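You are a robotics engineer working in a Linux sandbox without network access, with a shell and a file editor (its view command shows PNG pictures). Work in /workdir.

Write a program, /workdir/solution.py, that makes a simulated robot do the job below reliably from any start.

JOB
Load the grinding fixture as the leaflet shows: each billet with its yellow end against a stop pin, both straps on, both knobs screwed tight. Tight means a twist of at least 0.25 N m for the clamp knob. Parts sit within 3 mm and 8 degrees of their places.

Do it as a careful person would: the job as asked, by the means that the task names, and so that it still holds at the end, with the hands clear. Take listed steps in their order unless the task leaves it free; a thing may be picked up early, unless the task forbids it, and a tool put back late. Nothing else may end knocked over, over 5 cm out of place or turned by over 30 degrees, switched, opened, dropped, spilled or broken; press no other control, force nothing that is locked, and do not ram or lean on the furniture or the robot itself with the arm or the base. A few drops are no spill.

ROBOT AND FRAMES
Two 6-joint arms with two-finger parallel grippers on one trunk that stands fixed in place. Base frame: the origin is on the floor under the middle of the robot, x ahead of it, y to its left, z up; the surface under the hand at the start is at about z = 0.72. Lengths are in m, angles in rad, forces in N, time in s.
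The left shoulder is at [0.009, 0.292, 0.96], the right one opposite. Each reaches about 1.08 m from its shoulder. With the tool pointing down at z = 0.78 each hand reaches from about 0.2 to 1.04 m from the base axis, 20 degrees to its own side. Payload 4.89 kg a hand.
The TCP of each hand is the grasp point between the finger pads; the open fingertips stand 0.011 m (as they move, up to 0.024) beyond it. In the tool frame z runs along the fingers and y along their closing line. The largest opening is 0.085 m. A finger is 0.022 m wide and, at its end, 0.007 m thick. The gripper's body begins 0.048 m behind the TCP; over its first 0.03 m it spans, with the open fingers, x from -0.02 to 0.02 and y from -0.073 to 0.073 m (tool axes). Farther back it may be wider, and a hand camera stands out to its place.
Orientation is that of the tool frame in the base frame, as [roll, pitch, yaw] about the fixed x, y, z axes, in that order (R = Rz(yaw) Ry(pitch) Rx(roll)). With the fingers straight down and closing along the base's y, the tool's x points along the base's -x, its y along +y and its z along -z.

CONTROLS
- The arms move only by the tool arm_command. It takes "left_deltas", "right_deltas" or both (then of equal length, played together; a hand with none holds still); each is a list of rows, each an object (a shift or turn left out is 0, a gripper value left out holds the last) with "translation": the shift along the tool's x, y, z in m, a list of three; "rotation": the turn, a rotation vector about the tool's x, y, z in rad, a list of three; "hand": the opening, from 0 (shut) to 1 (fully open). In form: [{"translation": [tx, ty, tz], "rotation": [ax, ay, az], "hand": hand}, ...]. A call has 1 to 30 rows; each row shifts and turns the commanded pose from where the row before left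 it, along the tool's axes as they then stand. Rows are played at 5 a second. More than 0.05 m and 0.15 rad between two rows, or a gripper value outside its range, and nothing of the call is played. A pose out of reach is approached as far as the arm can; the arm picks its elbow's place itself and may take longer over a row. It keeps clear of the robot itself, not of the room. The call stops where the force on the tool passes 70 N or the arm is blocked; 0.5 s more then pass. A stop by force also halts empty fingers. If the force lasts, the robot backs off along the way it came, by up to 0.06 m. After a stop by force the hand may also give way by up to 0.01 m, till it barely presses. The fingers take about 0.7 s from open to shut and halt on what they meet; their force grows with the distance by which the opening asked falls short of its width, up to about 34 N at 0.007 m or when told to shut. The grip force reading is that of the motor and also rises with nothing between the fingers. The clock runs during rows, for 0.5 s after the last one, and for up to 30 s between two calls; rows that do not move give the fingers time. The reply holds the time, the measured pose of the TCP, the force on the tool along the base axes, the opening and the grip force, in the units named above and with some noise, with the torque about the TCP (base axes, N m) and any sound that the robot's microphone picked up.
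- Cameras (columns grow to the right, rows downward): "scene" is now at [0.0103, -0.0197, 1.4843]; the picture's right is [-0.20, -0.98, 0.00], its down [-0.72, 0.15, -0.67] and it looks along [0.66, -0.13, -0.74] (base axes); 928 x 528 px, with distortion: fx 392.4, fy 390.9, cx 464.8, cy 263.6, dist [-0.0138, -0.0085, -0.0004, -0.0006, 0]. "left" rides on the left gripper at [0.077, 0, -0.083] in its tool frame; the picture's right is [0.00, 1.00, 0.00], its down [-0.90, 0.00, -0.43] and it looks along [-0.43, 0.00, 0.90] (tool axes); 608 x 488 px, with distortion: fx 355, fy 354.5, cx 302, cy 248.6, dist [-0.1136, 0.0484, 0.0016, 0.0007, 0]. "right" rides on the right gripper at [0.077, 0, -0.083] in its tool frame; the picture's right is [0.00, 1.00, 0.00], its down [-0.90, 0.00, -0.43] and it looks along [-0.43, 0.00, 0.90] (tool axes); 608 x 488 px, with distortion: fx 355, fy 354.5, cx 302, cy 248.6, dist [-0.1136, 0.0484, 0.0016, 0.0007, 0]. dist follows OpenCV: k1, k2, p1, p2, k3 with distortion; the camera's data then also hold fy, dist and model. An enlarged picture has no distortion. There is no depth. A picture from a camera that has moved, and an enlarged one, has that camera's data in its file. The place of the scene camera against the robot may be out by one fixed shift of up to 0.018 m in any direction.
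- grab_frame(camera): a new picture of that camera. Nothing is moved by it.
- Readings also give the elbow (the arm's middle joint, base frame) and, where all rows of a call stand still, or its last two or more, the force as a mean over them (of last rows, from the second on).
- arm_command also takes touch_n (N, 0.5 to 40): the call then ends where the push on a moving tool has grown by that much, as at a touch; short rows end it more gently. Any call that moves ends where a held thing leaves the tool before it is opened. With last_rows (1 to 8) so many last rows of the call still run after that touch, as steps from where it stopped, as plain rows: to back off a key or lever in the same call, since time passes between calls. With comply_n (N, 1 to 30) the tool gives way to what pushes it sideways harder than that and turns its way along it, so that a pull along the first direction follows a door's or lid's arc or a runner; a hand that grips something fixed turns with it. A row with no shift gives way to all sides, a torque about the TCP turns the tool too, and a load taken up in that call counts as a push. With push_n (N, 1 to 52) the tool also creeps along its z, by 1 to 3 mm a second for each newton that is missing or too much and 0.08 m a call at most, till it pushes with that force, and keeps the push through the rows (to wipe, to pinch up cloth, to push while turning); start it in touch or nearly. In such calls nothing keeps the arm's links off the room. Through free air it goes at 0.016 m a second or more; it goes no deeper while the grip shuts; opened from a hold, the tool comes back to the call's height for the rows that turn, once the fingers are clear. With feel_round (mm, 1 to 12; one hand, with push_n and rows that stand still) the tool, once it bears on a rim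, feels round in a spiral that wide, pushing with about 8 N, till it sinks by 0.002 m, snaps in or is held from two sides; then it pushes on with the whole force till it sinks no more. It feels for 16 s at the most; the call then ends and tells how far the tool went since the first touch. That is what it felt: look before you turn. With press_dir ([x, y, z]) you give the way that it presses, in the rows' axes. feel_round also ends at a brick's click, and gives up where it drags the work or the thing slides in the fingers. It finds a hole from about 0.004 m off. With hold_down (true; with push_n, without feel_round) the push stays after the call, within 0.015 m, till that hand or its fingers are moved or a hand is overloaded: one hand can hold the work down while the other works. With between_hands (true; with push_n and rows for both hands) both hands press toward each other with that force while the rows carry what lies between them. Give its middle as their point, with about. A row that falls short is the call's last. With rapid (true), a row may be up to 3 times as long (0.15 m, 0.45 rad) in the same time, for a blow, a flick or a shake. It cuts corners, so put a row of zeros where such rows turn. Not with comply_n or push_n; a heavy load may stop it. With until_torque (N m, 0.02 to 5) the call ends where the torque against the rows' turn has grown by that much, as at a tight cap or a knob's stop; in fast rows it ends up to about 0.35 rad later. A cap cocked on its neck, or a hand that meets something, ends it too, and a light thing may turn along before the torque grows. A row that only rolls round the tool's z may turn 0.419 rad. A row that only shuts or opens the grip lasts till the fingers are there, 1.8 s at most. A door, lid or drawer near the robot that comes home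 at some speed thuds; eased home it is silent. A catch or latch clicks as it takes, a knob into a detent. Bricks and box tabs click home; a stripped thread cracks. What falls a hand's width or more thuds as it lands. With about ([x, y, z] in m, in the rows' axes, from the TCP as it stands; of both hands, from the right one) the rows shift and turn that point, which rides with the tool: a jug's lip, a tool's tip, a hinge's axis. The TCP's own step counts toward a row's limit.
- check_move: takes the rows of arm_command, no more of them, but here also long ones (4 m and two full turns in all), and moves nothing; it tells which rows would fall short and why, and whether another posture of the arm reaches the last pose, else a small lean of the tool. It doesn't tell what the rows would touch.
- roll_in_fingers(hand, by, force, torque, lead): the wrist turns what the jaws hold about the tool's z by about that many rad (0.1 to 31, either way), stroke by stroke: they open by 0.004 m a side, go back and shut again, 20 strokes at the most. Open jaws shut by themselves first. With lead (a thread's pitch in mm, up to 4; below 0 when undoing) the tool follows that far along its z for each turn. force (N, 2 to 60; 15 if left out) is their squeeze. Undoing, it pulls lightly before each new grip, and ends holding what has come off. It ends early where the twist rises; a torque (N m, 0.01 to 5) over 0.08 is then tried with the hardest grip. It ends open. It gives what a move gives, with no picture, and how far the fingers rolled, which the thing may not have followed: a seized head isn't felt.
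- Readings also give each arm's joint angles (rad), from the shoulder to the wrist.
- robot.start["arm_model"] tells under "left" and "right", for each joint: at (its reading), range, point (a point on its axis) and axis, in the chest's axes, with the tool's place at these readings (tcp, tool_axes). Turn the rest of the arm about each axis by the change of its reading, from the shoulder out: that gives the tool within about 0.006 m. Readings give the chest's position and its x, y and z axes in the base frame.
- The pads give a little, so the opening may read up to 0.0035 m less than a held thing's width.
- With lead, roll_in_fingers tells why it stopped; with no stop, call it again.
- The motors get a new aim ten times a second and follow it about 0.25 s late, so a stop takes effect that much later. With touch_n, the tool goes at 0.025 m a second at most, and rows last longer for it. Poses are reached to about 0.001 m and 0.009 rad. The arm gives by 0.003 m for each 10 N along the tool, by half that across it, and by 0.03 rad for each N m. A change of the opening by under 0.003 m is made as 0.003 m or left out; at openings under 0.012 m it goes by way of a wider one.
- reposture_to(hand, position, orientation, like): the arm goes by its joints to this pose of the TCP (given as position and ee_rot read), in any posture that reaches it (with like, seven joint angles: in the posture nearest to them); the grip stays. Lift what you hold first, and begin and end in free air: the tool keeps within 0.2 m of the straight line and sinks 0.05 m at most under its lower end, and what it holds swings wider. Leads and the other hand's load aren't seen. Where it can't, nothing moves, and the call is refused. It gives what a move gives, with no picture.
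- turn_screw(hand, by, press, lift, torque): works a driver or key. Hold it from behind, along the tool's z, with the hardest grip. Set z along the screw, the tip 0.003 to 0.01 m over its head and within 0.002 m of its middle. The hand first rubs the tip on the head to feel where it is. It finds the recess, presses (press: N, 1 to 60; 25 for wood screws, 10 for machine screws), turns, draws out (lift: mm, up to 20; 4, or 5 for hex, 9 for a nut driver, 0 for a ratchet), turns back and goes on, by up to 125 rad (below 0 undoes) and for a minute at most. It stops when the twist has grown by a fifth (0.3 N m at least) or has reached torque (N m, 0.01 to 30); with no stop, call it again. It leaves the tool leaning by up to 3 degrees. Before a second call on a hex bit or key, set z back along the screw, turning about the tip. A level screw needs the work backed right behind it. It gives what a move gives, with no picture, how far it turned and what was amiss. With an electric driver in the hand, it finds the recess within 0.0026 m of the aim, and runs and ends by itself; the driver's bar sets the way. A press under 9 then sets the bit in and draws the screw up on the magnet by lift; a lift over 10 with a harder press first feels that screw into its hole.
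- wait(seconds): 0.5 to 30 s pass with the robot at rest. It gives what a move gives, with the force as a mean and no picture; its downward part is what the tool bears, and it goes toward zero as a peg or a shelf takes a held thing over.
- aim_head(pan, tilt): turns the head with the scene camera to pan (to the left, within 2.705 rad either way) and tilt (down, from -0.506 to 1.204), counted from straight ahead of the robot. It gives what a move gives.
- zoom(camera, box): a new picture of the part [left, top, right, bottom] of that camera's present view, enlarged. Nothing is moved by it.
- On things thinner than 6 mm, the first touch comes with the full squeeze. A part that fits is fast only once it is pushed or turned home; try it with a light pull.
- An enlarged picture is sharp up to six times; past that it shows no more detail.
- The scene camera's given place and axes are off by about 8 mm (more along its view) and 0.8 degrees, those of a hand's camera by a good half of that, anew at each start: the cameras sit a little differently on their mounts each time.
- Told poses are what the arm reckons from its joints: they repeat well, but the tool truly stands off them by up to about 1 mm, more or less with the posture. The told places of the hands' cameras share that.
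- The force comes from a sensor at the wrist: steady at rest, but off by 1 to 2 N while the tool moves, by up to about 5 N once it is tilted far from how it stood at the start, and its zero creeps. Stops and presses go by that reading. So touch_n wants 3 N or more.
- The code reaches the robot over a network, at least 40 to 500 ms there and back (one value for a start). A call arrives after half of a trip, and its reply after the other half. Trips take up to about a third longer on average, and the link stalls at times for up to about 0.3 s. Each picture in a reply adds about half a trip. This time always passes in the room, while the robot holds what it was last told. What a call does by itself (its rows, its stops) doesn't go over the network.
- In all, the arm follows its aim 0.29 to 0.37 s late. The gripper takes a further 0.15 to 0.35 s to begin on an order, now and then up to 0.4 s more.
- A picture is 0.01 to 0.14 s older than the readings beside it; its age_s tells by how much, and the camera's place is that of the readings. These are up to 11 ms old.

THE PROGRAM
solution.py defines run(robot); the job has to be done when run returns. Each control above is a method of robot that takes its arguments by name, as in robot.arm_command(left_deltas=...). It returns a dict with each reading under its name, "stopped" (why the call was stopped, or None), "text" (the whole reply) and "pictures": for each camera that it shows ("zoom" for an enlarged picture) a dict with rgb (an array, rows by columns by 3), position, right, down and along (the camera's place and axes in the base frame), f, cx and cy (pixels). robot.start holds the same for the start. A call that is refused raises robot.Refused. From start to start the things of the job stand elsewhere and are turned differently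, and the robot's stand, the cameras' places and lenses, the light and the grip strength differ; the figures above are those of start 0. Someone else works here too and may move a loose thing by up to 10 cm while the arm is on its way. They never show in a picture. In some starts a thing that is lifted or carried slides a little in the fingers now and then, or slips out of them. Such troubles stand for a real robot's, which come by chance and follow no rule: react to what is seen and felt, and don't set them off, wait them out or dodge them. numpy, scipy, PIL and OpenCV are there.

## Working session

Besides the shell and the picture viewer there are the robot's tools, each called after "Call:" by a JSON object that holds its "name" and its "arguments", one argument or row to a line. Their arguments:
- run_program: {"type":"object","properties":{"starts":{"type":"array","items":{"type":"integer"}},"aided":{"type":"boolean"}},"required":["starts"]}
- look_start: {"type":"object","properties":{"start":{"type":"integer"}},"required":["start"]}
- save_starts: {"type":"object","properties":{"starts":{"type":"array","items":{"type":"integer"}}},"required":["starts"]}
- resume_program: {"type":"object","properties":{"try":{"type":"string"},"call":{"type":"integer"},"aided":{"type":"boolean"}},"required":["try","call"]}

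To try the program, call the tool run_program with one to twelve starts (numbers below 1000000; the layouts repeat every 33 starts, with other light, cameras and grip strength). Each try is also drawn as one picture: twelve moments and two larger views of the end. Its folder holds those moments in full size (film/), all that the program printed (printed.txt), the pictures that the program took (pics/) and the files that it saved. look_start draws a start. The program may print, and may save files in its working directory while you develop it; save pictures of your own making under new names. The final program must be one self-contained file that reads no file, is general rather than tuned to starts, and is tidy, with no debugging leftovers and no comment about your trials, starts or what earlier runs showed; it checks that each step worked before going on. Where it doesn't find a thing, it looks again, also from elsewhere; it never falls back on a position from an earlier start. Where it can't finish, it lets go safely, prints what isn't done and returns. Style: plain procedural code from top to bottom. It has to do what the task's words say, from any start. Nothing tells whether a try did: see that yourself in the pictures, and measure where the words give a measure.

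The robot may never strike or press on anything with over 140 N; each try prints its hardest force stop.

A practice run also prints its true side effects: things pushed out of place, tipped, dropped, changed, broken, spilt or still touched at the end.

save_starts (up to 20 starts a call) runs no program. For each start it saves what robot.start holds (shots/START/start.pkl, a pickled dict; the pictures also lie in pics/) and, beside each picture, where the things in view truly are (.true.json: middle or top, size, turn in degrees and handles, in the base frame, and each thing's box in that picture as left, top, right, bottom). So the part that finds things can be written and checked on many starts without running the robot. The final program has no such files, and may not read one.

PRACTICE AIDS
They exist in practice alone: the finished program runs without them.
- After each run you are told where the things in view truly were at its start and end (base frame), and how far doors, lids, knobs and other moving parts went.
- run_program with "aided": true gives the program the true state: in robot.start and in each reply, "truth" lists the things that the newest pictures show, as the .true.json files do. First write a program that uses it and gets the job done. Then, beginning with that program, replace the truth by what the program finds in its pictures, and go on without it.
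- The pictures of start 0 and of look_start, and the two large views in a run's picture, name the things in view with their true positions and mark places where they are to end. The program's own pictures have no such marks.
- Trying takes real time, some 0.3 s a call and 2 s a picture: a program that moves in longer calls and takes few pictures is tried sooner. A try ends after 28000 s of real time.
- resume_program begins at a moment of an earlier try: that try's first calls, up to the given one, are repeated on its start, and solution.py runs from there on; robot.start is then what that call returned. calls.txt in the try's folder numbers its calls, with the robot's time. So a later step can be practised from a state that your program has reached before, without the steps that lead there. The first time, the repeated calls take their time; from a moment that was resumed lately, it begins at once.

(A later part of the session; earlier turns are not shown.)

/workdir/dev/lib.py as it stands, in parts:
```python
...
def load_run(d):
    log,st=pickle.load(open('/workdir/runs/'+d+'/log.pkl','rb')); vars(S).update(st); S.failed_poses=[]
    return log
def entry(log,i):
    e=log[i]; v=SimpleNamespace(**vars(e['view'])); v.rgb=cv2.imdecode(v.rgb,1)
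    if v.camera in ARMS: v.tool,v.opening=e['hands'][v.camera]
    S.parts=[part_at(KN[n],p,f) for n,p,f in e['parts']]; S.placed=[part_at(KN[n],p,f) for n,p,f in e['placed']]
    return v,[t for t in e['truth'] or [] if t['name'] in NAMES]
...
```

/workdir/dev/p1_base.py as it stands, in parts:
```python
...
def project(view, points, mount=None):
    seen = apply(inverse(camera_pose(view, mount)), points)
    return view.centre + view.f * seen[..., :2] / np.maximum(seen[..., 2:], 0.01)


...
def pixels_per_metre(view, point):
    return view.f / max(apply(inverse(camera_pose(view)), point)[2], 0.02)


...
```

```bash
cd /workdir/dev; cat p3_arms.py p4_plan.py
```

```text
# ---------------------------------------------------------------- reach and room

def arm_state(arm, poses):
    """For tool poses: the stretch of the arm, the roll of its last joint, and its wrist joints."""
    side = 1 if arm == "left" else -1
    shoulder = SHOULDERS[arm]
    across, along = poses[..., :3, 0], poses[..., :3, 2]
    sixth = poses[..., :3, 3] - 0.242 * along
    out = (sixth - shoulder) @ [1, 1j, 0]
    heading = np.angle(out) + side * np.arcsin(np.minimum(0.134 / np.abs(out), 1))
    hinge = np.stack([-np.sin(heading), np.cos(heading), np.zeros_like(heading)], axis=-1)
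    link = np.cross(along, hinge)
    link /= np.linalg.norm(link, axis=-1, keepdims=True)
    fifth = sixth - 0.1 * link
    fourth = fifth + side * 0.127 * hinge
    roll = np.arctan2((np.cross(across, link) * along).sum(axis=-1), -(link * across).sum(axis=-1))
    return SimpleNamespace(stretch=np.linalg.norm(fourth - shoulder, axis=-1), roll=roll,
                           wrist=np.stack([sixth, fifth, fourth, 0.8 * fourth + 0.2 * shoulder], -2))


def within_reach(arm, poses):
    state = arm_state(arm, poses)
    return (state.stretch < 0.808) & (state.stretch > 0.3) & (np.abs(state.roll) < 2.88)


def finger_pieces(opening):
    """Points on one finger's pad, its back, and its links, in the tool's frame."""
    half, tip = opening / 2, fingertip(opening)
    return [
        corners([-0.011, 0, 0.011], [half, half + 0.007], tip - np.array([0, 0.012, 0.025, 0.037])),
        corners([-0.0075, 0.0075], half + np.array([0.007, 0.0135]), tip - np.r_[0.006, 0.018, 0.03]),
        corners([-0.0135, 0, 0.0135], half + np.array([0.002, 0.016, 0.03]), tip - np.r_[0.042, 0.055])]


def hand_points(opening):
    """Points on the outside of fingers, gripper and camera, in the tool's frame."""
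    palm = corners([-0.02, 0, 0.02], [0.006, 0.02, 0.035, opening / 2 + 0.03], [-0.048, -0.078])
    side = np.vstack([*finger_pieces(opening), palm])
    return np.vstack([side, side * [1, -1, 1],
                      *[circle(0.04, z, 12) for z in (-0.08, -0.12, -0.16, -0.2)],
                      corners([0.067, 0.093], [-0.013, 0, 0.013], [-0.084, -0.11]),
                      corners([-0.054], [-0.02, 0, 0.02], [-0.08, -0.12])])


def riding(poses, points):
    return points @ poses[:, :3, :3].transpose(0, 2, 1) + poses[:, None, :3, 3]


def hand_room(arm, poses, opening, boxes):
    """For each tool pose, the least distance from the hand and the wrist to the boxes."""
    return np.minimum(distance_to(riding(poses, hand_points(opening)), boxes).min(axis=1),
                      distance_to(arm_state(arm, poses).wrist, boxes).min(axis=1) - WRIST_RADIUS)


def least_heights(arm, poses, points, boxes, room):
    """For each tool pose, the height at which the wrist and the tool's points clear the boxes."""
    wrist = lift_over(arm_state(arm, poses).wrist, boxes, room + WRIST_RADIUS).max(axis=1)
    lift = np.maximum(lift_over(riding(poses, points), boxes, room).max(axis=1), wrist)
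    return np.minimum(poses[:, 2, 3] + lift, CEILING)


# ---------------------------------------------------------------- moving

def tool_pose(arm):
    roll, pitch, yaw = S.reply[arm + "_ee_rot"]
    return frame(S.reply[arm + "_position"], yaw, pitch, roll)


def width_of(arm):
    return S.reply[arm + "_width"]


def note(arm, reply, aim=None):
    """Keep a reply's readings, and the commanded pose where the tool has really got to it."""
    S.reply, S.aim[arm] = reply, aim
    here = tool_pose(arm)
    if aim is None or distance_between(aim, here) > 0.0012 or angle_between(aim, here) > 0.012:
        S.aim[arm] = here
    return reply["stopped"]


def path_between(arm, start, goal, step=0.04):
    """Poses on a line, drawn in where the arm is too short, turning as the last joint allows."""
    turn = wrapped(yaw_of(goal) - yaw_of(start))
    roll = arm_state(arm, goal).roll - arm_state(arm, start).roll
    turn -= 2 * np.pi * np.round((turn + roll) / (2 * np.pi))
    lean = Rotation.from_matrix((inverse(start) @ frame(yaw=-turn) @ goal)[:3, :3]).as_rotvec()
    count = int(max(distance_between(start, goal) / step,
                    (abs(turn) + np.linalg.norm(lean)) / 0.14)) + 1
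    path = []
    for share in np.arange(1, count + 1) / count:
        pose = frame(yaw=turn * share) @ start @ nudge(np.r_[0, 0, 0, lean * share])
        pose[:3, 3] = start[:3, 3] + share * (goal[:3, 3] - start[:3, 3])
        while arm_state(arm, pose).stretch > 0.812:
            pose[:2, 3] += 0.002 * (SHOULDERS[arm] - pose[:3, 3])[:2]
        path.append(pose)
    return path


def follow(arm, path, opening=None, **options):
    """Move the tool through the poses; gives the reason for a stop, or None."""
    rows = []
    for before, pose in zip([S.aim[arm]] + path, path):
        step = inverse(before) @ pose
        rows.append({"translation": step[:3, 3].tolist(),
                     "rotation": Rotation.from_matrix(step[:3, :3]).as_rotvec().tolist()})
    if opening is not None:
        rows[0]["hand"] = min(opening / FULL_OPENING, 1.0)
    for first in range(0, len(rows), 30):
        reply = S.robot.arm_command(**{arm + "_deltas": rows[first:first + 30]}, **options)
        if reply["stopped"]:
            break
    return note(arm, reply, None if reply["stopped"] or "push_n" in options else path[-1])


def go(arm, *goals, step=0.04, opening=None):
    """Move through free air, in straight lines from goal to goal."""
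    path = [pose for start, goal in zip((S.aim[arm],) + goals, goals)
            for pose in path_between(arm, start, goal, step)]
    stopped = follow(arm, path, opening)
    if stopped or distance_between(tool_pose(arm), goals[-1]) > 0.012:
        raise Trouble(f"the {arm} hand didn't get where it should ({stopped})")


def go_gently(arm, goal, touch=4.0, step=0.004):
    """Move slowly, up to a touch; tells how far short of the goal the tool has stayed."""
    follow(arm, path_between(arm, S.aim[arm], goal, step), touch_n=touch)
    return distance_between(tool_pose(arm), goal)


def set_fingers(arm, opening):
    rows = [{"hand": opening / FULL_OPENING}]
    note(arm, S.robot.arm_command(**{arm + "_deltas": rows}), S.aim[arm])
    return width_of(arm)


def raised(pose, height):
    return shifted(pose, UP * max(height - pose[2, 3], 0))


def travel(arm, goal, opening):
    """Take an empty hand up, across and down to a pose over the bench."""
    start = S.aim[arm]
    path = np.array([start] + path_between(arm, start, goal, 0.01))
    points = hand_points(max(opening, width_of(arm)))
    height = least_heights(arm, path, points, solids(S.parts), 0.025).max()
    go(arm, raised(start, height), raised(goal, height), goal, opening=opening)


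def low_route(arm, goal, points, boxes):
    """A way to the goal that stays close over the bench, going round things rather than over them.

    The lower a part is carried, the less far it falls if it slips out of the fingers.
    """
    start, best, best_cost = S.aim[arm], None, np.inf
    direct = path_between(arm, start, goal, 0.015)
    bends = apply(S.fixture, corners(np.arange(-0.35, 0.4, 0.05), np.arange(-0.17, 0.12, 0.04), [0]))
    bends = np.vstack([direct[len(direct) // 2][:2, 3], bends[:, :2]])
    legs = np.linalg.norm(bends[:, None] - [start[:2, 3], goal[:2, 3]], axis=2) + 1e-6
    for index in np.argsort(legs.sum(axis=1))[:40]:
        bend = direct[int((len(direct) - 1) * legs[index, 0] / legs[index].sum())].copy()
        bend[:2, 3] = bends[index]
        path = np.array([start] + path_between(arm, start, bend, 0.015)
                        + path_between(arm, bend, goal, 0.015))
        path[:, 2, 3] = maximum_filter1d(least_heights(arm, path, points, boxes, 0.012), 3)
        path = np.array([start, *path, goal])
        steps = np.linalg.norm(np.diff(path[:, :3, 3], axis=0), axis=1)
        falls = riding(path, points)[:, :, 2].min(axis=1) - BENCH_Z
        cost = steps @ (falls[1:] + falls[:-1] + 0.01) + (arm_state(arm, path).stretch < 0.28).any()
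        if cost < best_cost:
            best, best_cost = path[1:], cost
    return best


def park(arm):
    """Take an empty hand up and aside, out of the head camera's view of the bench."""
    goal = tool_frame(PARKING[arm], np.pi)
    if distance_between(S.aim[arm], goal) > 0.01:
        if S.fixture is None:
            go(arm, raised(S.aim[arm], goal[2, 3]), goal)
        else:
            travel(arm, goal, width_of(arm))


# ---------------------------------------------------------------- looking

def look(camera, box=None):
    height, width = S.robot.start["pictures"][camera]["rgb"].shape[:2]
    box = np.clip((0, 0, width, height) if box is None else box, 0, [width, height] * 2)
    reply = S.robot.zoom(camera=camera, box=[int(edge) for edge in box])
    view = view_of(camera, reply["pictures"]["zoom"])
    if camera in ARMS:
        view.tool, view.opening = tool_pose(camera), width_of(camera)
    return view


def look_at(points):
    """An enlarged picture, by the head camera, of the region that holds the points."""
    pixels = project(S.overview, points)
    return look("scene", np.r_[pixels.min(axis=0) - 8, pixels.max(axis=0) + 8])


def viewpoints(arm, point, distance, count):
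    """Poses, as unlike as can be, from which the hand's camera looks at the point."""
    found = []
    for tilt in (0.0, -0.3, 0.3):
        for yaw in np.arange(0, 2 * np.pi, np.pi / 12):
            pose = tool_frame((0, 0, 0), yaw, tilt)
            found.append(shifted(pose, point - apply(pose, CAMERA_AT + distance * CAMERA_ALONG)))
    found = np.array(found)
    found = found[within_reach(arm, found) & (np.abs(arm_state(arm, found).roll) < 1.9)
                  & (hand_room(arm, found, FULL_OPENING, solids(S.parts)) > 0.04)]
    chosen = sorted(found, key=lambda pose: abs(arm_state(arm, pose).roll) - 9 * pose[2, 3])[:1]
    while 0 < len(chosen) < count:
        chosen.append(max(found, key=lambda pose: min(angle_between(pose, c) for c in chosen)))
    return sorted(chosen, key=lambda pose: arm_state(arm, pose).roll)


def find_fixture():
    """Find the fixture, the leaflet and the pin rack with the head camera."""
    for pan, tilt in ((0.0, 0.85), (0.4, 0.8), (-0.4, 0.8)):
        S.reply = S.robot.aim_head(pan=pan, tilt=tilt)
        S.overview = look("scene")
        middle = at_height(S.overview, S.overview.centre, BENCH_Z)
        view = look_at(middle + corners([-0.2, 0.4], [-0.45, 0.45], [0]))
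        guess = seek_fixture(view, middle + (0.08, 0, 0), 0.5, np.radians(np.arange(-177, -1, 3)))
        closer = look_at(apply(guess, FIXTURE_BOUNDS))
        pose, mount, share = fit_fixture([closer], [guess], [0.03, 0.03, 0.0005, 0.1])
        if share > 0.55:
            S.fixture, S.mount["scene"] = pose, mount
            return closer
    raise Trouble("the fixture wasn't found")


def find_neighbours():
    view = look_at(apply(S.fixture, corners([-0.4, 0.4], [0.0, 0.4], [0, 0.27])))
    S.leaflet = seek_bright_face(view, LEAFLET_FACE, S.fixture @ frame([0, 0.19, 0]),
                                 (0.16, 0.1, 0.3))
    S.rack = seek_bright_face(view, RACK_FACE, S.fixture @ frame([0.26, 0.08, 0]),
                              (0.06, 0.06, 0.0))


def calibrate(arm):
    """Measure the hand camera's place on its mount, and the fixture as this arm reckons it."""
    centre = apply(S.fixture, [0, 0.02, PLATE_TOP])
    for distance in (0.27, 0.32, 0.36):
        views, guesses = [], []
        for pose in viewpoints(arm, centre, distance, 5):
            travel(arm, pose, FULL_OPENING)
            views.append(look(arm))
            guesses.append(seek_fixture(views[-1], centre, 0.2,
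                                        yaw_of(S.fixture) + np.arange(-3, 4) * 0.02))
        if views:
            pose, mount, share = fit_fixture(views, guesses, [0.03, 0.03, 0.0005, 0.1])
            if share > 0.45:
                S.fixture_for[arm], S.mount[arm] = pose, mount
                return
    raise Trouble(f"the {arm} camera didn't make out the fixture")


def set_up():
    for arm in ARMS:
        park(arm)
    view = find_fixture()
    seeming = S.fixture
    find_neighbours()
    for arm in ARMS:
        calibrate(arm)
        park(arm)
    S.fixture = S.fixture_for["right"]
    _, S.mount["scene"], _ = fit_fixture([view], [seeming], [1e-5] * 4, S.fixture)
    find_neighbours()


# ---------------------------------------------------------------- planning

def points_down(poses):
    """Whether the tool is steep enough, and its fingers level enough, to work on the bench."""
    return (poses[..., 2, 2] < -0.55) & (np.abs(poses[..., 2, 1]) < 0.3)


def reach_costs(arm, poses):
    """What each tool pose costs: more near a limit or where it has failed, infinite if unusable."""
    state = arm_state(arm, poses)
    costs = 0.25 * np.abs(state.roll) + 30 * np.maximum(state.stretch - 0.78, 0)
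    costs += 10 * np.maximum(poses[..., 2, 2] + 0.64, 0)
    for failed in S.failed_poses:
        difference = (poses - failed) * [0.05, 0.05, 0.05, 1]
        costs += 1.0 * (np.linalg.norm(difference, axis=(-2, -1)) < 0.015)
    usable = within_reach(arm, poses) & within_reach(arm, shifted(poses, 0.05 * UP))
    return np.where(usable & points_down(poses), costs, np.inf)


def best_pose(arm, poses, opening, boxes, extra=0.0):
    """The cost and the index of the cheapest of the poses that leave the hand room."""
    costs = reach_costs(arm, poses) + extra
    best = np.argsort(costs)[:min(24, np.isfinite(costs).sum())]
    if len(best) == 0:
        return np.inf, 0
    room = np.minimum(hand_room(arm, poses[best], opening, boxes),
                      hand_room(arm, backed(poses[best], 0.03), opening, boxes))
    costs = costs[best] + np.where(room > 0.0005, 200 * np.maximum(0.006 - room, 0), np.inf)
    return costs.min(), best[costs.argmin()]


def all_but(part):
    return [other for other in S.parts if other is not part]


def plan_pick(arm, part, grip):
    """The best way to take the part with that grip; hold is the part's pose in the tool's frame."""
    poses = part.pose @ part.kind.alike @ grip.pose
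    cost, index = best_pose(arm, poses, grip.opening, solids(all_but(part)))
    return SimpleNamespace(cost=cost + grip.cost, arm=arm, part=part, grip=grip, pick=poses[index],
                           hold=inverse(part.kind.alike[index] @ grip.settled))


def plan_put(plan, targets, place=None, extra=0.0):
    """The plan, completed by the cheapest of the targets: a place in the fixture, or free spots."""
    poses = (targets[:, None] @ plan.part.kind.alike).reshape(-1, 4, 4)
    cost, index = best_pose(plan.arm, poses @ inverse(plan.hold), plan.grip.width + RELEASE,
                            solids(all_but(plan.part)),
                            np.repeat(extra, len(poses) // np.size(extra)))
    return SimpleNamespace(**{**vars(plan), "cost": plan.cost + cost, "target": poses[index],
                              "place": place})


def plan_place(plan, place):
    """The plan, completed by that place; it is no good while another loose part lies there."""
    target = S.fixture_for[plan.arm] @ plan.part.kind.places[place]
    blocked = any(distance_to(apply(target, plan.part.kind.body), boxes_of(other)).min() < 0.002
                  for other in all_but(plan.part)
                  if other.place is None and distance_between(other.pose, target) < 0.1)
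    return plan_put(plan, target[None], place, np.inf if blocked else 0.0)


def cheapest(plans):
    return min((plan for plan in plans if plan.cost < np.inf), key=lambda plan: plan.cost,
               default=None)


def free_spots(part):
    """Poses in which the part can rest on the open bench in front of the fixture."""
    points = corners(np.arange(-0.3, 0.37, 0.03), [-0.17, -0.135, -0.1], [0])
    room = distance_to(apply(S.fixture, points), solids(all_but(part), bench=False))
    spots = []
    for rest, period in part.kind.rests:
        height = -apply(rest, part.kind.body)[:, 2].min()
        spots += [S.fixture @ frame(point + height * UP, yaw) @ rest for point in points[room > 0.065]
                  for yaw in np.arange(0, period + 1e-6, np.pi / 12)]
    return np.array(spots)


def onward_costs(part, spots, vacant):
    """For each spot, the cost of getting the part from there to one of the vacant places."""
    costs = np.where(is_upright(spots), 8.0, 25.0)
    for arm in ARMS:
        for grip in part.kind.grips:
            if grip.seats:
                held = SimpleNamespace(cost=grip.cost, arm=arm, part=part, grip=grip,
                                       hold=inverse(grip.settled))
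                onward = min(plan_place(held, place).cost for place in vacant)
            elif not is_upright(spots).all():
                onward = grip.cost + (8.0 if points_down(grip.pose) else 14.0)
            else:
                continue
            fetching = reach_costs(arm, spots[:, None] @ part.kind.alike @ grip.pose).min(axis=1)
            costs = np.minimum(costs, onward + fetching)
    return costs


def make_plan(parts, vacant):
    """The best next move: a part straight to a vacant place, or else to a spot on the way."""
    picks = [plan_pick(arm, part, grip) for part in parts for arm in ARMS
             for grip in part.kind.grips if grip.seats]
    best = cheapest(plan_place(pick, place) for pick in picks if pick.cost < np.inf
                    for place in vacant)
    if best is not None:
        return best
    for part in parts:
        spots = free_spots(part)
        extra = onward_costs(part, spots, vacant)
        extra += np.linalg.norm(spots[:, :3, 3] - part.pose[:3, 3], axis=1)
        for grip in sorted(part.kind.grips, key=lambda grip: grip.cost):
            if best is not None and grip.cost + extra.min() > best.cost:
                break
            picks = [plan_pick(arm, part, grip) for arm in ARMS]
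            best = cheapest([plan_put(pick, spots, None, extra) for pick in picks
                             if pick.cost < np.inf] + [best] * (best is not None))
    return best
```

```bash
cd /workdir/dev; cat p5_job.py; cat x_debug.py x_over.py lib.py
```

```text
# ---------------------------------------------------------------- keeping track of the parts

def known(kind):
    return [part for part in S.parts if part.kind is kind]


def loose(kind):
    return [part for part in known(kind) if part.place is None]


def check_places(view, kind):
    """Add to the known parts those that the view shows in, or nearly in, the places of that kind."""
    homes = [part_at(kind, S.fixture_for.get(view.camera, S.fixture) @ pose, kind.floor)
             for pose in kind.places]
    on_axis = kind is PIN or kind is KNOB
    for place, home in enumerate(homes):
        if any(distance_between(part.pose, home.pose) < 0.03 for part in known(kind)):
            continue
        others = S.placed + homes[:place] + homes[place + 1:]
        if on_axis:
            fits = [fit_part(view, part_at(kind, home.pose @ frame(yaw=yaw), kind.floor), ON_AXIS,
                             others, reach=0.008) for yaw in (0, -0.35, 0.35)]
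        else:
            fits = [fit_part(view, part_at(kind, home.pose @ frame([0, y, 0])), RESTING, others)
                    for y in (0, -0.007, -0.014)]
        part = max(fits, key=evidence)
        if evidence(part) > 0.58:
            off = inverse(home.pose) @ part.pose
            if (np.hypot(*off[:2, 3]) < kind.play and -0.012 < off[2, 3] < 0.003
                    and (on_axis or abs(yaw_of(off)) < 0.12)):
                part.place = place
            S.parts.append(part)


def search(kind):
    """Look with the hand cameras for parts that are still missing, first in the fixture."""
    for x, y in ((0, 0.03), (0, 0.12), (0.25, 0.1), (-0.25, 0.1), (0, -0.12), (0.3, -0.12),
                 (-0.3, -0.12), (0.3, 0.28), (-0.3, 0.28)):
        for arm in ARMS if x >= 0 else ARMS[::-1]:
            for pose in viewpoints(arm, apply(S.fixture, [x, y, 0]), 0.32, 2):
                if len(known(kind)) < len(kind.places):
                    travel(arm, pose, FULL_OPENING)
                    view = read_colours(look(arm))
                    check_places(view, kind)
                    S.parts += [part for part in find_parts(view, S.parts, KINDS[kind.step:])
                                if evidence(part) > 0.7]
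            park(arm)
        if loose(kind):
            return


def survey(kind, closely):
    """Find out where all parts are; closely, those of that kind are sought with the hands."""
    for arm in ARMS:
        park(arm)
    S.parts = list(S.placed)
    check_places(read_colours(look_at(apply(S.fixture, FIXTURE_BOUNDS))), kind)
    view = read_colours(look_at(apply(S.fixture, corners(*WORK_AREA, [0]))))
    S.parts += find_parts(view, S.parts, KINDS[kind.step:])
    if closely:
        S.parts = [part for part in S.parts if part.kind is not kind or part.place is not None]
    if len(known(kind)) < len(kind.places):
        search(kind)


def measure(arm, part):
    """Measure the part from close by; it may have been moved since it was last seen."""
    view, others = read_colours(look(arm)), all_but(part)
    fits = [fit_part(view, part, RESTING, others)]
    if fits[0].share < 0.75 or distance_between(fits[0].pose, part.pose) > 0.005:
        fits += [found for found in find_parts(view, others, [part.kind])
                 if distance_between(found.pose, part.pose) < 0.03]
    seen = max(fits, key=evidence)
    if evidence(seen) < 0.6:
        raise Trouble(f"a {part.kind.name} is no longer where it was")
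    S.parts = others + [seen]
    return seen


def measure_hold(plan):
    """Look at the part in the fingers, where it may have slid; tells whether it has slid far."""
    view = read_colours(look(plan.arm))
    pads = backed(view.tool, 0.01 - fingertip(plan.grip.width))
    expected, fits = view.tool @ plan.hold, []
    for drop, swing in SLIDES:
        slid = pads @ frame([0, 0, drop], pitch=swing) @ inverse(pads) @ expected
        fits.append(fit_part(view, part_at(plan.part.kind, slid), PINCHED, all_but(plan.part), pads))
        if fits[-1].share > 0.7:
            break
    seen = max(fits, key=evidence)
    shift, turn = distance_between(seen.pose, expected), angle_between(seen.pose, expected)
    if seen.share < 0.6 or (shift < 0.0012 and turn < 0.05):
        return False
    plan.hold = inverse(view.tool) @ seen.pose
    return shift > 0.01 or turn > 0.2


# ---------------------------------------------------------------- handling one part

def is_held(plan):
    return abs(width_of(plan.arm) - plan.grip.width) < 0.004


def check_held(plan):
    if not is_held(plan):
        raise Trouble(f"the {plan.part.kind.name} isn't in the fingers")


def reach_for(plan, replan):
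    """Bring the open fingers round the part; replan gives a new plan if it stands otherwise."""
    for _ in range(3):
        travel(plan.arm, backed(plan.pick, 0.07), plan.grip.opening)
        part = measure(plan.arm, plan.part)
        pick = part.pose @ inverse(plan.part.pose) @ plan.pick
        if distance_between(pick, plan.pick) < 0.005 and angle_between(pick, plan.pick) < 0.1:
            plan.part = part
            go(plan.arm, backed(pick, 0.03))
            if go_gently(plan.arm, pick) > 0.003:
                raise Trouble(f"the fingers met something on the way to a {part.kind.name}")
            return
        changed = replan(part)
        if changed is None:
            break
        if changed.arm != plan.arm:
            park(plan.arm)
        vars(plan).update(vars(changed))
    raise Trouble(f"no grip was found on a {plan.part.kind.name}")


def goal_of(plan, y=0.0, z=0.0):
    """The tool's pose that puts the part at its target, shifted along the fixture's y and z."""
    return shifted(plan.target @ inverse(plan.hold), S.fixture[:3, :3] @ [0, y, z])


def offset_of(plan):
    """How far the part is from its target, along the fixture's axes."""
    return (tool_pose(plan.arm) - goal_of(plan))[:3, 3] @ S.fixture[:3, :3]


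def carry(plan, goal):
    points = np.vstack([hand_points(plan.grip.width), apply(plan.hold, plan.part.kind.body)])
    go(plan.arm, *low_route(plan.arm, goal, points, solids(all_but(plan.part))), step=0.016)
    check_held(plan)


def lower(plan, y, feel):
    """Lower the part to its place, feeling round for the way in if it lands on a rim."""
    kind = plan.part.kind
    go(plan.arm, goal_of(plan, y, kind.entry + 0.005))
    go_gently(plan.arm, goal_of(plan, y, -0.004))
    check_held(plan)
    if offset_of(plan)[2] > kind.seated:
        down = -S.aim[plan.arm][2, :3]
        follow(plan.arm, [S.aim[plan.arm]] * 3, push_n=9, feel_round=feel, press_dir=down.tolist())
        check_held(plan)
    return offset_of(plan)[2] < kind.seated


def slide_to_pin(plan):
    """Ease the billet off the plate, slide it along its lane to the pin, and set it down."""
    go(plan.arm, shifted(S.aim[plan.arm], 0.0015 * UP))
    for touch in (5.0, 14.0):
        beyond = shifted(S.aim[plan.arm], (0.008 - offset_of(plan)[1]) * S.fixture[:3, 1])
        go_gently(plan.arm, beyond, touch, step=0.001)
        if offset_of(plan)[1] > -0.002:
            break
    go_gently(plan.arm, shifted(S.aim[plan.arm], -0.004 * UP))


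def start_thread(arm):
    """Turn the knob while pressing it home; a light pull tells whether its thread has caught."""
    follow(arm, [S.aim[arm] @ frame(yaw=0.14 * step) for step in range(1, 15)], push_n=9)
    pressed = tool_pose(arm)
    go_gently(arm, shifted(pressed, 0.016 * UP), 18.0, step=0.002)
    return distance_between(tool_pose(arm), pressed) < 0.004


def put_in_place(plan):
    """Billets come in from the front, between the studs; the other parts come from above."""
    kind = plan.part.kind
    y, above = -0.004 if kind is BILLET else 0.0, kind.entry + 0.014
    carry(plan, goal_of(plan, -0.08 if kind is BILLET else 0.0, above))
    for feel in (4, 5, 6):
        if measure_hold(plan):
            raise Trouble(f"the {kind.name} has slid in the fingers")
        if go_gently(plan.arm, goal_of(plan, y, above), 7.0) > 0.004:
            raise Trouble(f"the {kind.name} met something on the way to its place")
        if lower(plan, y, feel) and (kind is not KNOB or start_thread(plan.arm)):
            if kind is BILLET:
                slide_to_pin(plan)
            return
        go(plan.arm, shifted(S.aim[plan.arm], UP * (above - offset_of(plan)[2])), step=0.01)
    raise Trouble(f"the {kind.name} didn't go into its place")


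def put_on_bench(plan):
    carry(plan, goal_of(plan, z=0.02))
    measure_hold(plan)
    go(plan.arm, goal_of(plan, z=0.01))
    go_gently(plan.arm, goal_of(plan, z=-0.015))


def set_aside(plan):
    """Set the part in the fingers down on a free spot, or failing that on what lies below it."""
    spots = free_spots(plan.part)
    way = np.linalg.norm(spots[:, :3, 3] - tool_pose(plan.arm)[:3, 3], axis=1)
    aside = plan_put(plan, spots, None, way + 3 * ~is_upright(spots))
    try:
        if aside.cost < np.inf:
            put_on_bench(aside)
            return
    except Trouble as trouble:
        print("Setting it down here:", trouble)
    if is_held(plan):
        go_gently(plan.arm, shifted(S.aim[plan.arm], UP * (BENCH_Z - S.aim[plan.arm][2, 3])))


def screw_down(arm, place):
    """Turn the knob between the fingers down its stud until it is tight."""
    if place in S.tight:
        S.tight.remove(place)
        note(arm, S.robot.roll_in_fingers(hand=arm, by=-7, lead=-PITCH))
    for _ in range(5):
        stopped = note(arm, S.robot.roll_in_fingers(hand=arm, by=25, torque=TIGHT, lead=PITCH))
        if stopped and "torque asked for" in stopped:
            S.tight.add(place)
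            return
        if stopped:
            break
    raise Trouble(f"a knob didn't come tight ({stopped})")


def let_go(arm):
    """Open the fingers a little and draw the hand back along them."""
    set_fingers(arm, min(width_of(arm) + RELEASE, FULL_OPENING))
    go(arm, backed(S.aim[arm], 0.045), step=0.015)


def move_part(plan, vacant):
    """Carry out the plan. A part that won't go where it should is set down on the bench."""
    lifted = False
    try:
        reach_for(plan, lambda part: make_plan([part], vacant))
        set_fingers(plan.arm, 0.0)
        check_held(plan)
        lifted = True
        (put_on_bench if plan.place is None else put_in_place)(plan)
        lifted = False
        if plan.part.kind is KNOB and plan.place is not None:
            screw_down(plan.arm, plan.place)
    except Trouble:
        S.failed_poses.append(goal_of(plan) if lifted else plan.pick)
        if lifted and is_held(plan):
            set_aside(plan)
        raise
    finally:
        let_go(plan.arm)


def is_tight(knob):
    """A tight knob has taken the twist, and has come down its thread to the strap."""
    return knob.place in S.tight and knob.pose[2, 3] < BENCH_Z + KNOB.places[0][2, 3] - 0.006


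def tighten(knob):
    """Take hold again of a knob that is on its stud; one that jammed is first turned back."""
    def replan(part):
        return cheapest(plan_pick(arm, part, grip) for arm in ARMS for grip in KNOB.grips
                        if grip.seats)

    plan = replan(knob)
    if plan is None:
        raise Trouble("a knob on its stud is out of reach")
    try:
        reach_for(plan, replan)
        screw_down(plan.arm, knob.place)
    finally:
        let_go(plan.arm)


# ---------------------------------------------------------------- the job

def load(kind):
    """Fill the places of one kind, and look after each move whether it has worked."""
    failures = 0
    for _ in range(3 * len(kind.places) + 10):
        try:
            survey(kind, closely=failures % 3 == 2)
            filled = {part.place: part for part in known(kind) if part.place is not None}
            vacant = [place for place in range(len(kind.places)) if place not in filled]
            slack = [part for part in filled.values() if kind is KNOB and not is_tight(part)]
            if slack:
                tighten(slack[0])
            elif vacant:
                plan = make_plan(loose(kind), vacant)
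                if plan is None:
                    raise Trouble(f"no {kind.name} was found within reach")
                move_part(plan, vacant)
            else:
                S.placed += filled.values()
                return
            failures = 0
        except Trouble as trouble:
            print("Trying again:", trouble)
            failures += 1
    raise Trouble(f"not every {kind.name} is in its place")


def run(robot):
    S.robot, S.reply, S.fixture, S.fixture_for = robot, robot.start, None, {}
    S.aim = {arm: tool_pose(arm) for arm in ARMS}
    S.mount = {camera: np.zeros(6) for camera in ARMS + ("scene",)}
    S.parts, S.placed, S.failed_poses, S.tight = [], [], [], set()
    to_do = list(KINDS)
    try:
        set_up()
        while to_do:
            load(to_do[0])
            to_do.pop(0)
        print("The fixture is loaded and both knobs are tight.")
    except (Trouble, robot.Refused) as trouble:
        print(f"Stopped: {trouble}. Not done:", ", ".join(kind.name + "s" for kind in to_do))


import pickle,time,os
_run=run; MAX_TROUBLES=6
def run(robot):
    t0=time.time(); log=[]; tr=open('trace.txt','w')
    def T(*a): print('%7.1f'%S.reply['time_s'],*a,file=tr,flush=True)
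    def r4(x): return np.round(np.asarray(x,float),4).tolist()
    def fx(p): return r4(apply(inverse(S.fixture),p)) if S.fixture is not None else r4(p)
    NM={'stop pin':'stop pin','short billet':'billet','clamp strap':'strap','clamp knob':'knob'}
    ctx=['']; cnt=[0]; last=[None]
    class R:
        Refused=robot.Refused
        start=robot.start
        def __getattr__(s,n):
            f=getattr(robot,n)
            def g(**k):
                r=f(**k); cnt[0]+=1
                if n=='zoom':
                    v=view_of(k['camera'],r['pictures']['zoom']); rgb=v.rgb; v.rgb=cv2.imencode('.png',rgb)[1]
                    last[0]=r.get('truth')
                    log.append(dict(k=k,view=v,truth=r.get('truth'),hands={a:(tool_pose(a),width_of(a)) for a in ARMS},ctx=ctx[0],call=cnt[0],t=S.reply['time_s'],
                        parts=[(p.kind.name,p.pose,p.floor) for p in S.parts],placed=[(p.kind.name,p.pose,p.floor) for p in S.placed],extra=ctx[1:]))
                    T('  #%d zoom[%d]'%(cnt[0],len(log)-1),k['camera'],ctx[0])
                elif n!='aim_head':
                    a=k.get('hand') or [x for x in ARMS if x+'_deltas' in k][0]
                    extra=[l for l in r['text'].split('\n') if l and not l.startswith(('left','right','chest','head','time','stopped','truth'))]
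                    T('  #%d'%cnt[0],n[:4],a[0],len(k.get(a+'_deltas',[])),{x:y for x,y in k.items() if x in('touch_n','push_n','by')} or '',fx(r[a+'_position']),'F',r[a+'_ft_force'],'w',r[a+'_width'],(r['stopped'] or '')[:110],str(extra)[:200] if extra else '')
                return r
            return g
    def true_near(part):
        c=[t for t in (last[0] or []) if NM.get(t['name'])==part.kind.name]
        if not c: return ''
        t=min(c,key=lambda t:np.linalg.norm(np.array(t['centre'])-part.pose[:3,3]))
        return 'err %s yaw %s/%.0f tilt %s/%.0f'%(np.round((part.pose[:3,3]-t['centre'])*1000,1).tolist(),t['yaw'],np.degrees(yaw_of(part.pose)),t['tilt'],np.degrees(np.arccos(min(1,abs(part.pose[2,2])))))
    def dp(p): return 'None' if p is None else '%s %s z%.2f sh %.2f fill %.2f %s'%(p.kind.name,fx(p.pose[:3,3]),p.pose[2,2],getattr(p,'share',0),getattr(p,'fill',0),true_near(p))
    def wrap(name,after=None,before=None):
        f=globals()[name]
        def g(*a,**k):
            old=ctx[:]; ctx[:]=[name]+(before(*a) or [] if before else [])
            try: r=f(*a,**k)
            except Trouble as e: T('TROUBLE in',name,e); raise
            finally: ctx[:]=old
            if after: after(r,*a)
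            return r
        globals()[name]=g
    def dplan(p,*a):
        T('PLAN',None if p is None else (p.arm,p.part.kind.name,fx(p.part.pose[:3,3]),'->',p.place,fx(p.target[:3,3]),'cost %.1f'%p.cost,'tilt %.0f'%np.degrees(np.arccos(min(1,-p.pick[2,2]))),'skew %.0f'%np.degrees(angle_between(p.grip.pose,p.grip.settled)),'open %.3f'%p.grip.opening,'stretch %.3f'%arm_state(p.arm,p.pick).stretch))
    wrap('make_plan',dplan)
    wrap('survey',lambda r,k,*a:T('SURVEY',k.name,'filled',[p.place for p in known(k) if p.place is not None],'parts',len(S.parts),*['\n           %s '%p.place+dp(p) for p in known(k)]))
    wrap('measure',lambda r,a,p:T('  measure',dp(r),'moved %.4f'%distance_between(r.pose,p.pose)),lambda a,p:[p.kind.name,p.pose])
    wrap('measure_hold',lambda r,p:T('  hold',r,dp(part_at(p.part.kind,tool_pose(p.arm)@p.hold)),'sh %.2f'%lastfit[0].share,'vs hold',r4((p.hold-ctx_hold[0])[:3,3]),'%.1f deg'%np.degrees(angle_between(p.hold,ctx_hold[0]))),
         lambda p:(ctx_hold.__setitem__(0,p.hold),[p.part.kind.name,p.hold,p.part.pose,p.grip.width])[1])
    ctx_hold=[None]; lastfit=[None]; _fp=fit_part
    def fp(*a,**k):
        lastfit[0]=_fp(*a,**k); return lastfit[0]
    globals()['fit_part']=fp
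    wrap('lower',lambda r,p,*a:T('  lower',r,r4(offset_of(p))))
    wrap('slide_to_pin',lambda r,p:T('  slid',r4(offset_of(p))))
    wrap('search',lambda r,k:T('SEARCH done'))
    wrap('set_up',lambda r:T('SETUP',r4(S.fixture[:3,3]),r4(S.fixture_for['left'][:3,3]),r4([yaw_of(S.fixture),yaw_of(S.fixture_for['left'])])))
    for n in ('reach_for','carry','put_in_place','screw_down','let_go','tighten','set_aside'): wrap(n)
    class Enough(Exception): pass
    nt=[0]; import builtins
    def pr(*a):
        T('PRINT',*a); nt[0]+=1
        if nt[0]<4 or not a[0].startswith('Trying'): builtins.print(*a)
        if nt[0]>MAX_TROUBLES and a[0].startswith('Trying'): raise Enough()
    globals()['print']=lambda *a,**k: builtins.print(*a,**k) if k else pr(*a)
    try: _run(R())
    except Enough: pass
    finally:
        pickle.dump((log,{k:v for k,v in vars(S).items() if k in('fixture','fixture_for','mount','leaflet','rack','overview')}),open('log.pkl','wb'))
        builtins.print('end sim %.0f real %.0f calls %d'%(S.reply['time_s'],time.time()-t0,cnt[0]))


def rest_of(kind,pose):
    return int(np.argmax([ (r[0][2,:3]@pose[2,:3]) if kind is STRAP and i<2 else (abs(r[0][2,:3]@pose[2,:3]) if kind is STRAP else -abs(r[0][2,2]-pose[2,2])) for i,r in enumerate(kind.rests)]))
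def overturn(kind,near,want):
    global onward_costs
    survey(PIN,False)
    part=min(loose(kind),key=lambda p:np.linalg.norm(p.pose[:3,3]-near))
    old=onward_costs
    onward_costs=lambda part,spots,vacant: np.array([0 if rest_of(kind,s)==want else np.inf for s in spots])+20*np.maximum(np.linalg.norm(apply(inverse(S.fixture),spots[:,:3,3])[:,:2]-(0.1,-0.12),axis=1)-0.2,0)
    try:
        plan=make_plan([part],[])
        if plan is None: print('no plan',kind.name,want); return near
        move_part(plan,[])
        return plan.target[:3,3]
    except Trouble as t: print('Trying again:',t); return near
    finally: onward_costs=old
def run(robot):
    S.robot, S.reply, S.fixture, S.fixture_for = robot, robot.start, None, {}
    S.aim = {arm: tool_pose(arm) for arm in ARMS}
    S.mount = {camera: np.zeros(6) for camera in ARMS + ("scene",)}
    S.parts, S.placed, S.failed_poses, S.tight = [], [], [], set()
    set_up(); survey(PIN,False)
    kind=KNOB if robot.start['left_position'][2]*1e4%2<1 else KNOB
    st={k.name:[p.pose[:3,3] for p in loose(k)] for k in (STRAP,KNOB)}
    for kind,i,wants in ((KNOB,0,(2,1)),(STRAP,0,(3,1)),(KNOB,1,(2,)),(STRAP,1,(3,2))):
        near=st[kind.name][i]
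        for w in wants: near=overturn(kind,near,w)
    for kind in (KNOB,STRAP):
        for _ in range(6):
            survey(PIN,False)
            ps=[p for p in loose(kind) if not is_upright(p.pose)]
            if not ps: break
            try:
                plan=make_plan(ps,[0,1])
                if plan is None: print('no plan'); break
                move_part(plan,[0,1])
            except Trouble as t: print('Trying again:',t)
import sys,glob,pickle,time; sys.path.insert(0,'/workdir/dev')
import util
for _f in sorted(glob.glob('/workdir/dev/p[0-9]*.py')): exec(compile(open(_f).read(),_f,'exec'))
np.set_printoptions(precision=4,suppress=True,linewidth=160)
NAMES={'stop pin':PIN,'short billet':BILLET,'clamp strap':STRAP,'clamp knob':KNOB}
def true_part(t):
    k=NAMES[t['name']]; P=frame(t['centre'],np.radians(t['yaw'])+(np.pi/6 if k is KNOB else 0))
    if t['tilt']>45: P=P@frame(pitch=np.pi/2)
    return part_at(k,P)
def draw(view,parts,im=None,col=(0,255,0)):
    im=view.rgb.copy() if im is None else im
    for p in parts:
        for c,pts in p.kind.pieces:
            pts=shown_points(p,pts); cv2.polylines(im,[(project(view,hull_of(view,pts))*16).round().astype('i4')],True,col,1,cv2.LINE_AA,4)
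    return im
def load_log(d):
    log,st=pickle.load(open(d+'/log.pkl','rb')); vars(S).update(st)
    for k,v,t,h in log:
        if v.camera in ARMS: v.tool,v.opening=h[v.camera]
    return log
def yaw_err(p,q):
    per={id(PIN):np.pi,id(BILLET):2*np.pi,id(STRAP):np.pi,id(KNOB):np.pi/3}[id(p.kind)]
    if p.kind is PIN: return 0.0
    d=yaw_of(p.pose)-yaw_of(q.pose); return np.degrees((d+per/2)%per-per/2)
KN={k.name:k for k in KINDS}
def load_run(d):
    log,st=pickle.load(open('/workdir/runs/'+d+'/log.pkl','rb')); vars(S).update(st); S.failed_poses=[]
    return log
def entry(log,i):
    e=log[i]; v=SimpleNamespace(**vars(e['view'])); v.rgb=cv2.imdecode(v.rgb,1)
    if v.camera in ARMS: v.tool,v.opening=e['hands'][v.camera]
    S.parts=[part_at(KN[n],p,f) for n,p,f in e['parts']]; S.placed=[part_at(KN[n],p,f) for n,p,f in e['placed']]
    return v,[t for t in e['truth'] or [] if t['name'] in NAMES]
def fx(p): return apply(inverse(S.fixture),p)
```

```bash
cd /workdir/dev; cat util.py | head -30; cat > t_b.py <<'EOF'
from lib import *
ims=[]
for run,idx in (('021_start7',(39,43,44)),('021_start10',(29,44,45,49,50))):
    log=load_run(run)
    print(run,[(i,e['view'].camera[0],e['ctx'][:4],e['extra'][:1]) for i,e in enumerate(log) if i>20])
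    for i in idx:
        v,tr=entry(log,i); e=log[i]
        c=project(v,e['extra'][1][:3,3]).astype(int)
        h=int(0.06*pixels_per_metre(v,e['extra'][1][:3,3]))
        im=cv2.getRectSubPix(v.rgb,(2*h,2*h),tuple(map(float,c)))
        ims.append(cv2.resize(im,(380,380)))
cv2.imwrite('a.png',np.vstack([np.hstack(ims[:4]),np.hstack(ims[4:])])[:,:,::-1])
EOF
python t_b.py
```

```text
import json,glob,pickle,numpy as np,cv2
def load(path):
    p=json.load(open(path.replace('.png','.json')))
    p={k:(np.array(v) if isinstance(v,list) else v) for k,v in p.items()}
    p['rgb']=cv2.imread(path)[:,:,::-1].copy()
    return p
def save(path,rgb): cv2.imwrite(path,np.ascontiguousarray(rgb[:,:,::-1]))
def grid(ims,cols,path,scale=1.0):
    h=max(i.shape[0] for i in ims); w=max(i.shape[1] for i in ims)
    rows=-(-len(ims)//cols); out=np.zeros((rows*h,cols*w,3),np.uint8)
    for k,i in enumerate(ims):
        if i.ndim==2: i=np.dstack([i]*3)
        out[k//cols*h:k//cols*h+i.shape[0],k%cols*w:k%cols*w+i.shape[1]]=i
    if scale!=1: out=cv2.resize(out,None,fx=scale,fy=scale,interpolation=cv2.INTER_AREA)
    save(path,out)
def ray(p,u,v):
    K=np.array([[p['f'],0,p['cx']],[0,p.get('fy',p['f']),p['cy']],[0,0,1]])
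    n=cv2.undistortPoints(np.array([[[u,v]]],float),K,np.array(p.get('dist',np.zeros(5)),float)).ravel()
    return n[0]*p['right']+n[1]*p['down']+p['along']
def onz(p,u,v,z):
    d=ray(p,u,v); return p['position']+d*(z-p['position'][2])/d[2]
021_start7 [(21, 's', 'surv', []), (22, 's', 'surv', []), (23, 's', 'surv', []), (24, 's', 'surv', []), (25, 'r', 'meas', ['strap']), (26, 'r', 'meas', ['strap']), (27, 's', 'surv', []), (28, 's', 'surv', []), (29, 's', 'surv', []), (30, 's', 'surv', []), (31, 'r', 'meas', ['knob']), (32, 'r', 'meas', ['knob']), (33, 's', 'surv', []), (34, 's', 'surv', []), (35, 'r', 'meas', ['strap']), (36, 'r', 'meas', ['strap']), (37, 's', 'surv', []), (38, 's', 'surv', []), (39, 'l', 'meas', ['strap']), (40, 'l', 'meas', ['strap']), (41, 's', 'surv', []), (42, 's', 'surv', []), (43, 'r', 'meas', ['knob']), (44, 'r', 'meas', ['knob']), (45, 'r', 'meas', ['knob']), (46, 's', 'surv', []), (47, 's', 'surv', []), (48, 'r', 'meas', ['knob']), (49, 'r', 'meas', ['knob']), (50, 'r', 'meas', ['knob']), (51, 's', 'surv', []), (52, 's', 'surv', []), (53, 'r', 'meas', ['knob']), (54, 'r', 'meas', ['knob']), (55, 'r', 'meas', ['knob']), (56, 's', 'surv', []), (57, 's', 'surv', []), (58, 'r', 'meas', ['knob']), (59, 'r', 'meas', ['knob']), (60, 'r', 'meas', ['knob']), (61, 's', 'surv', []), (62, 's', 'surv', []), (63, 'r', 'meas', ['knob']), (64, 'r', 'meas', ['knob']), (65, 'r', 'meas', ['knob'])]
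021_start10 [(21, 's', 'surv', []), (22, 's', 'surv', []), (23, 's', 'surv', []), (24, 's', 'surv', []), (25, 'r', 'meas', ['strap']), (26, 'r', 'meas', ['strap']), (27, 's', 'surv', []), (28, 's', 'surv', []), (29, 'l', 'meas', ['strap']), (30, 'l', 'meas', ['strap']), (31, 'l', 'meas', ['strap']), (32, 's', 'surv', []), (33, 's', 'surv', []), (34, 'l', 'meas', ['knob']), (35, 'l', 'meas', ['knob']), (36, 's', 'surv', []), (37, 's', 'surv', []), (38, 'r', 'meas', ['strap']), (39, 'r', 'meas', ['strap']), (40, 's', 'surv', []), (41, 's', 'surv', []), (42, 's', 'surv', []), (43, 's', 'surv', []), (44, 'l', 'meas', ['knob']), (45, 'l', 'meas', ['knob']), (46, 'l', 'meas', ['knob']), (47, 's', 'surv', []), (48, 's', 'surv', []), (49, 'l', 'meas', ['knob']), (50, 'l', 'meas', ['knob']), (51, 'l', 'meas', ['knob']), (52, 's', 'surv', []), (53, 's', 'surv', []), (54, 'l', 'meas', ['knob']), (55, 'l', 'meas', ['knob']), (56, 'l', 'meas', ['knob']), (57, 's', 'surv', []), (58, 's', 'surv', []), (59, 'l', 'meas', ['knob']), (60, 'l', 'meas', ['knob']), (61, 'l', 'meas', ['knob']), (62, 's', 'surv', []), (63, 's', 'surv', []), (64, 'l', 'meas', ['knob']), (65, 'l', 'meas', ['knob']), (66, 'l', 'meas', ['knob']), (67, 's', 'surv', []), (68, 's', 'surv', []), (69, 'l', 'meas', ['knob']), (70, 'l', 'meas', ['knob']), (71, 'l', 'meas', ['knob'])]
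```

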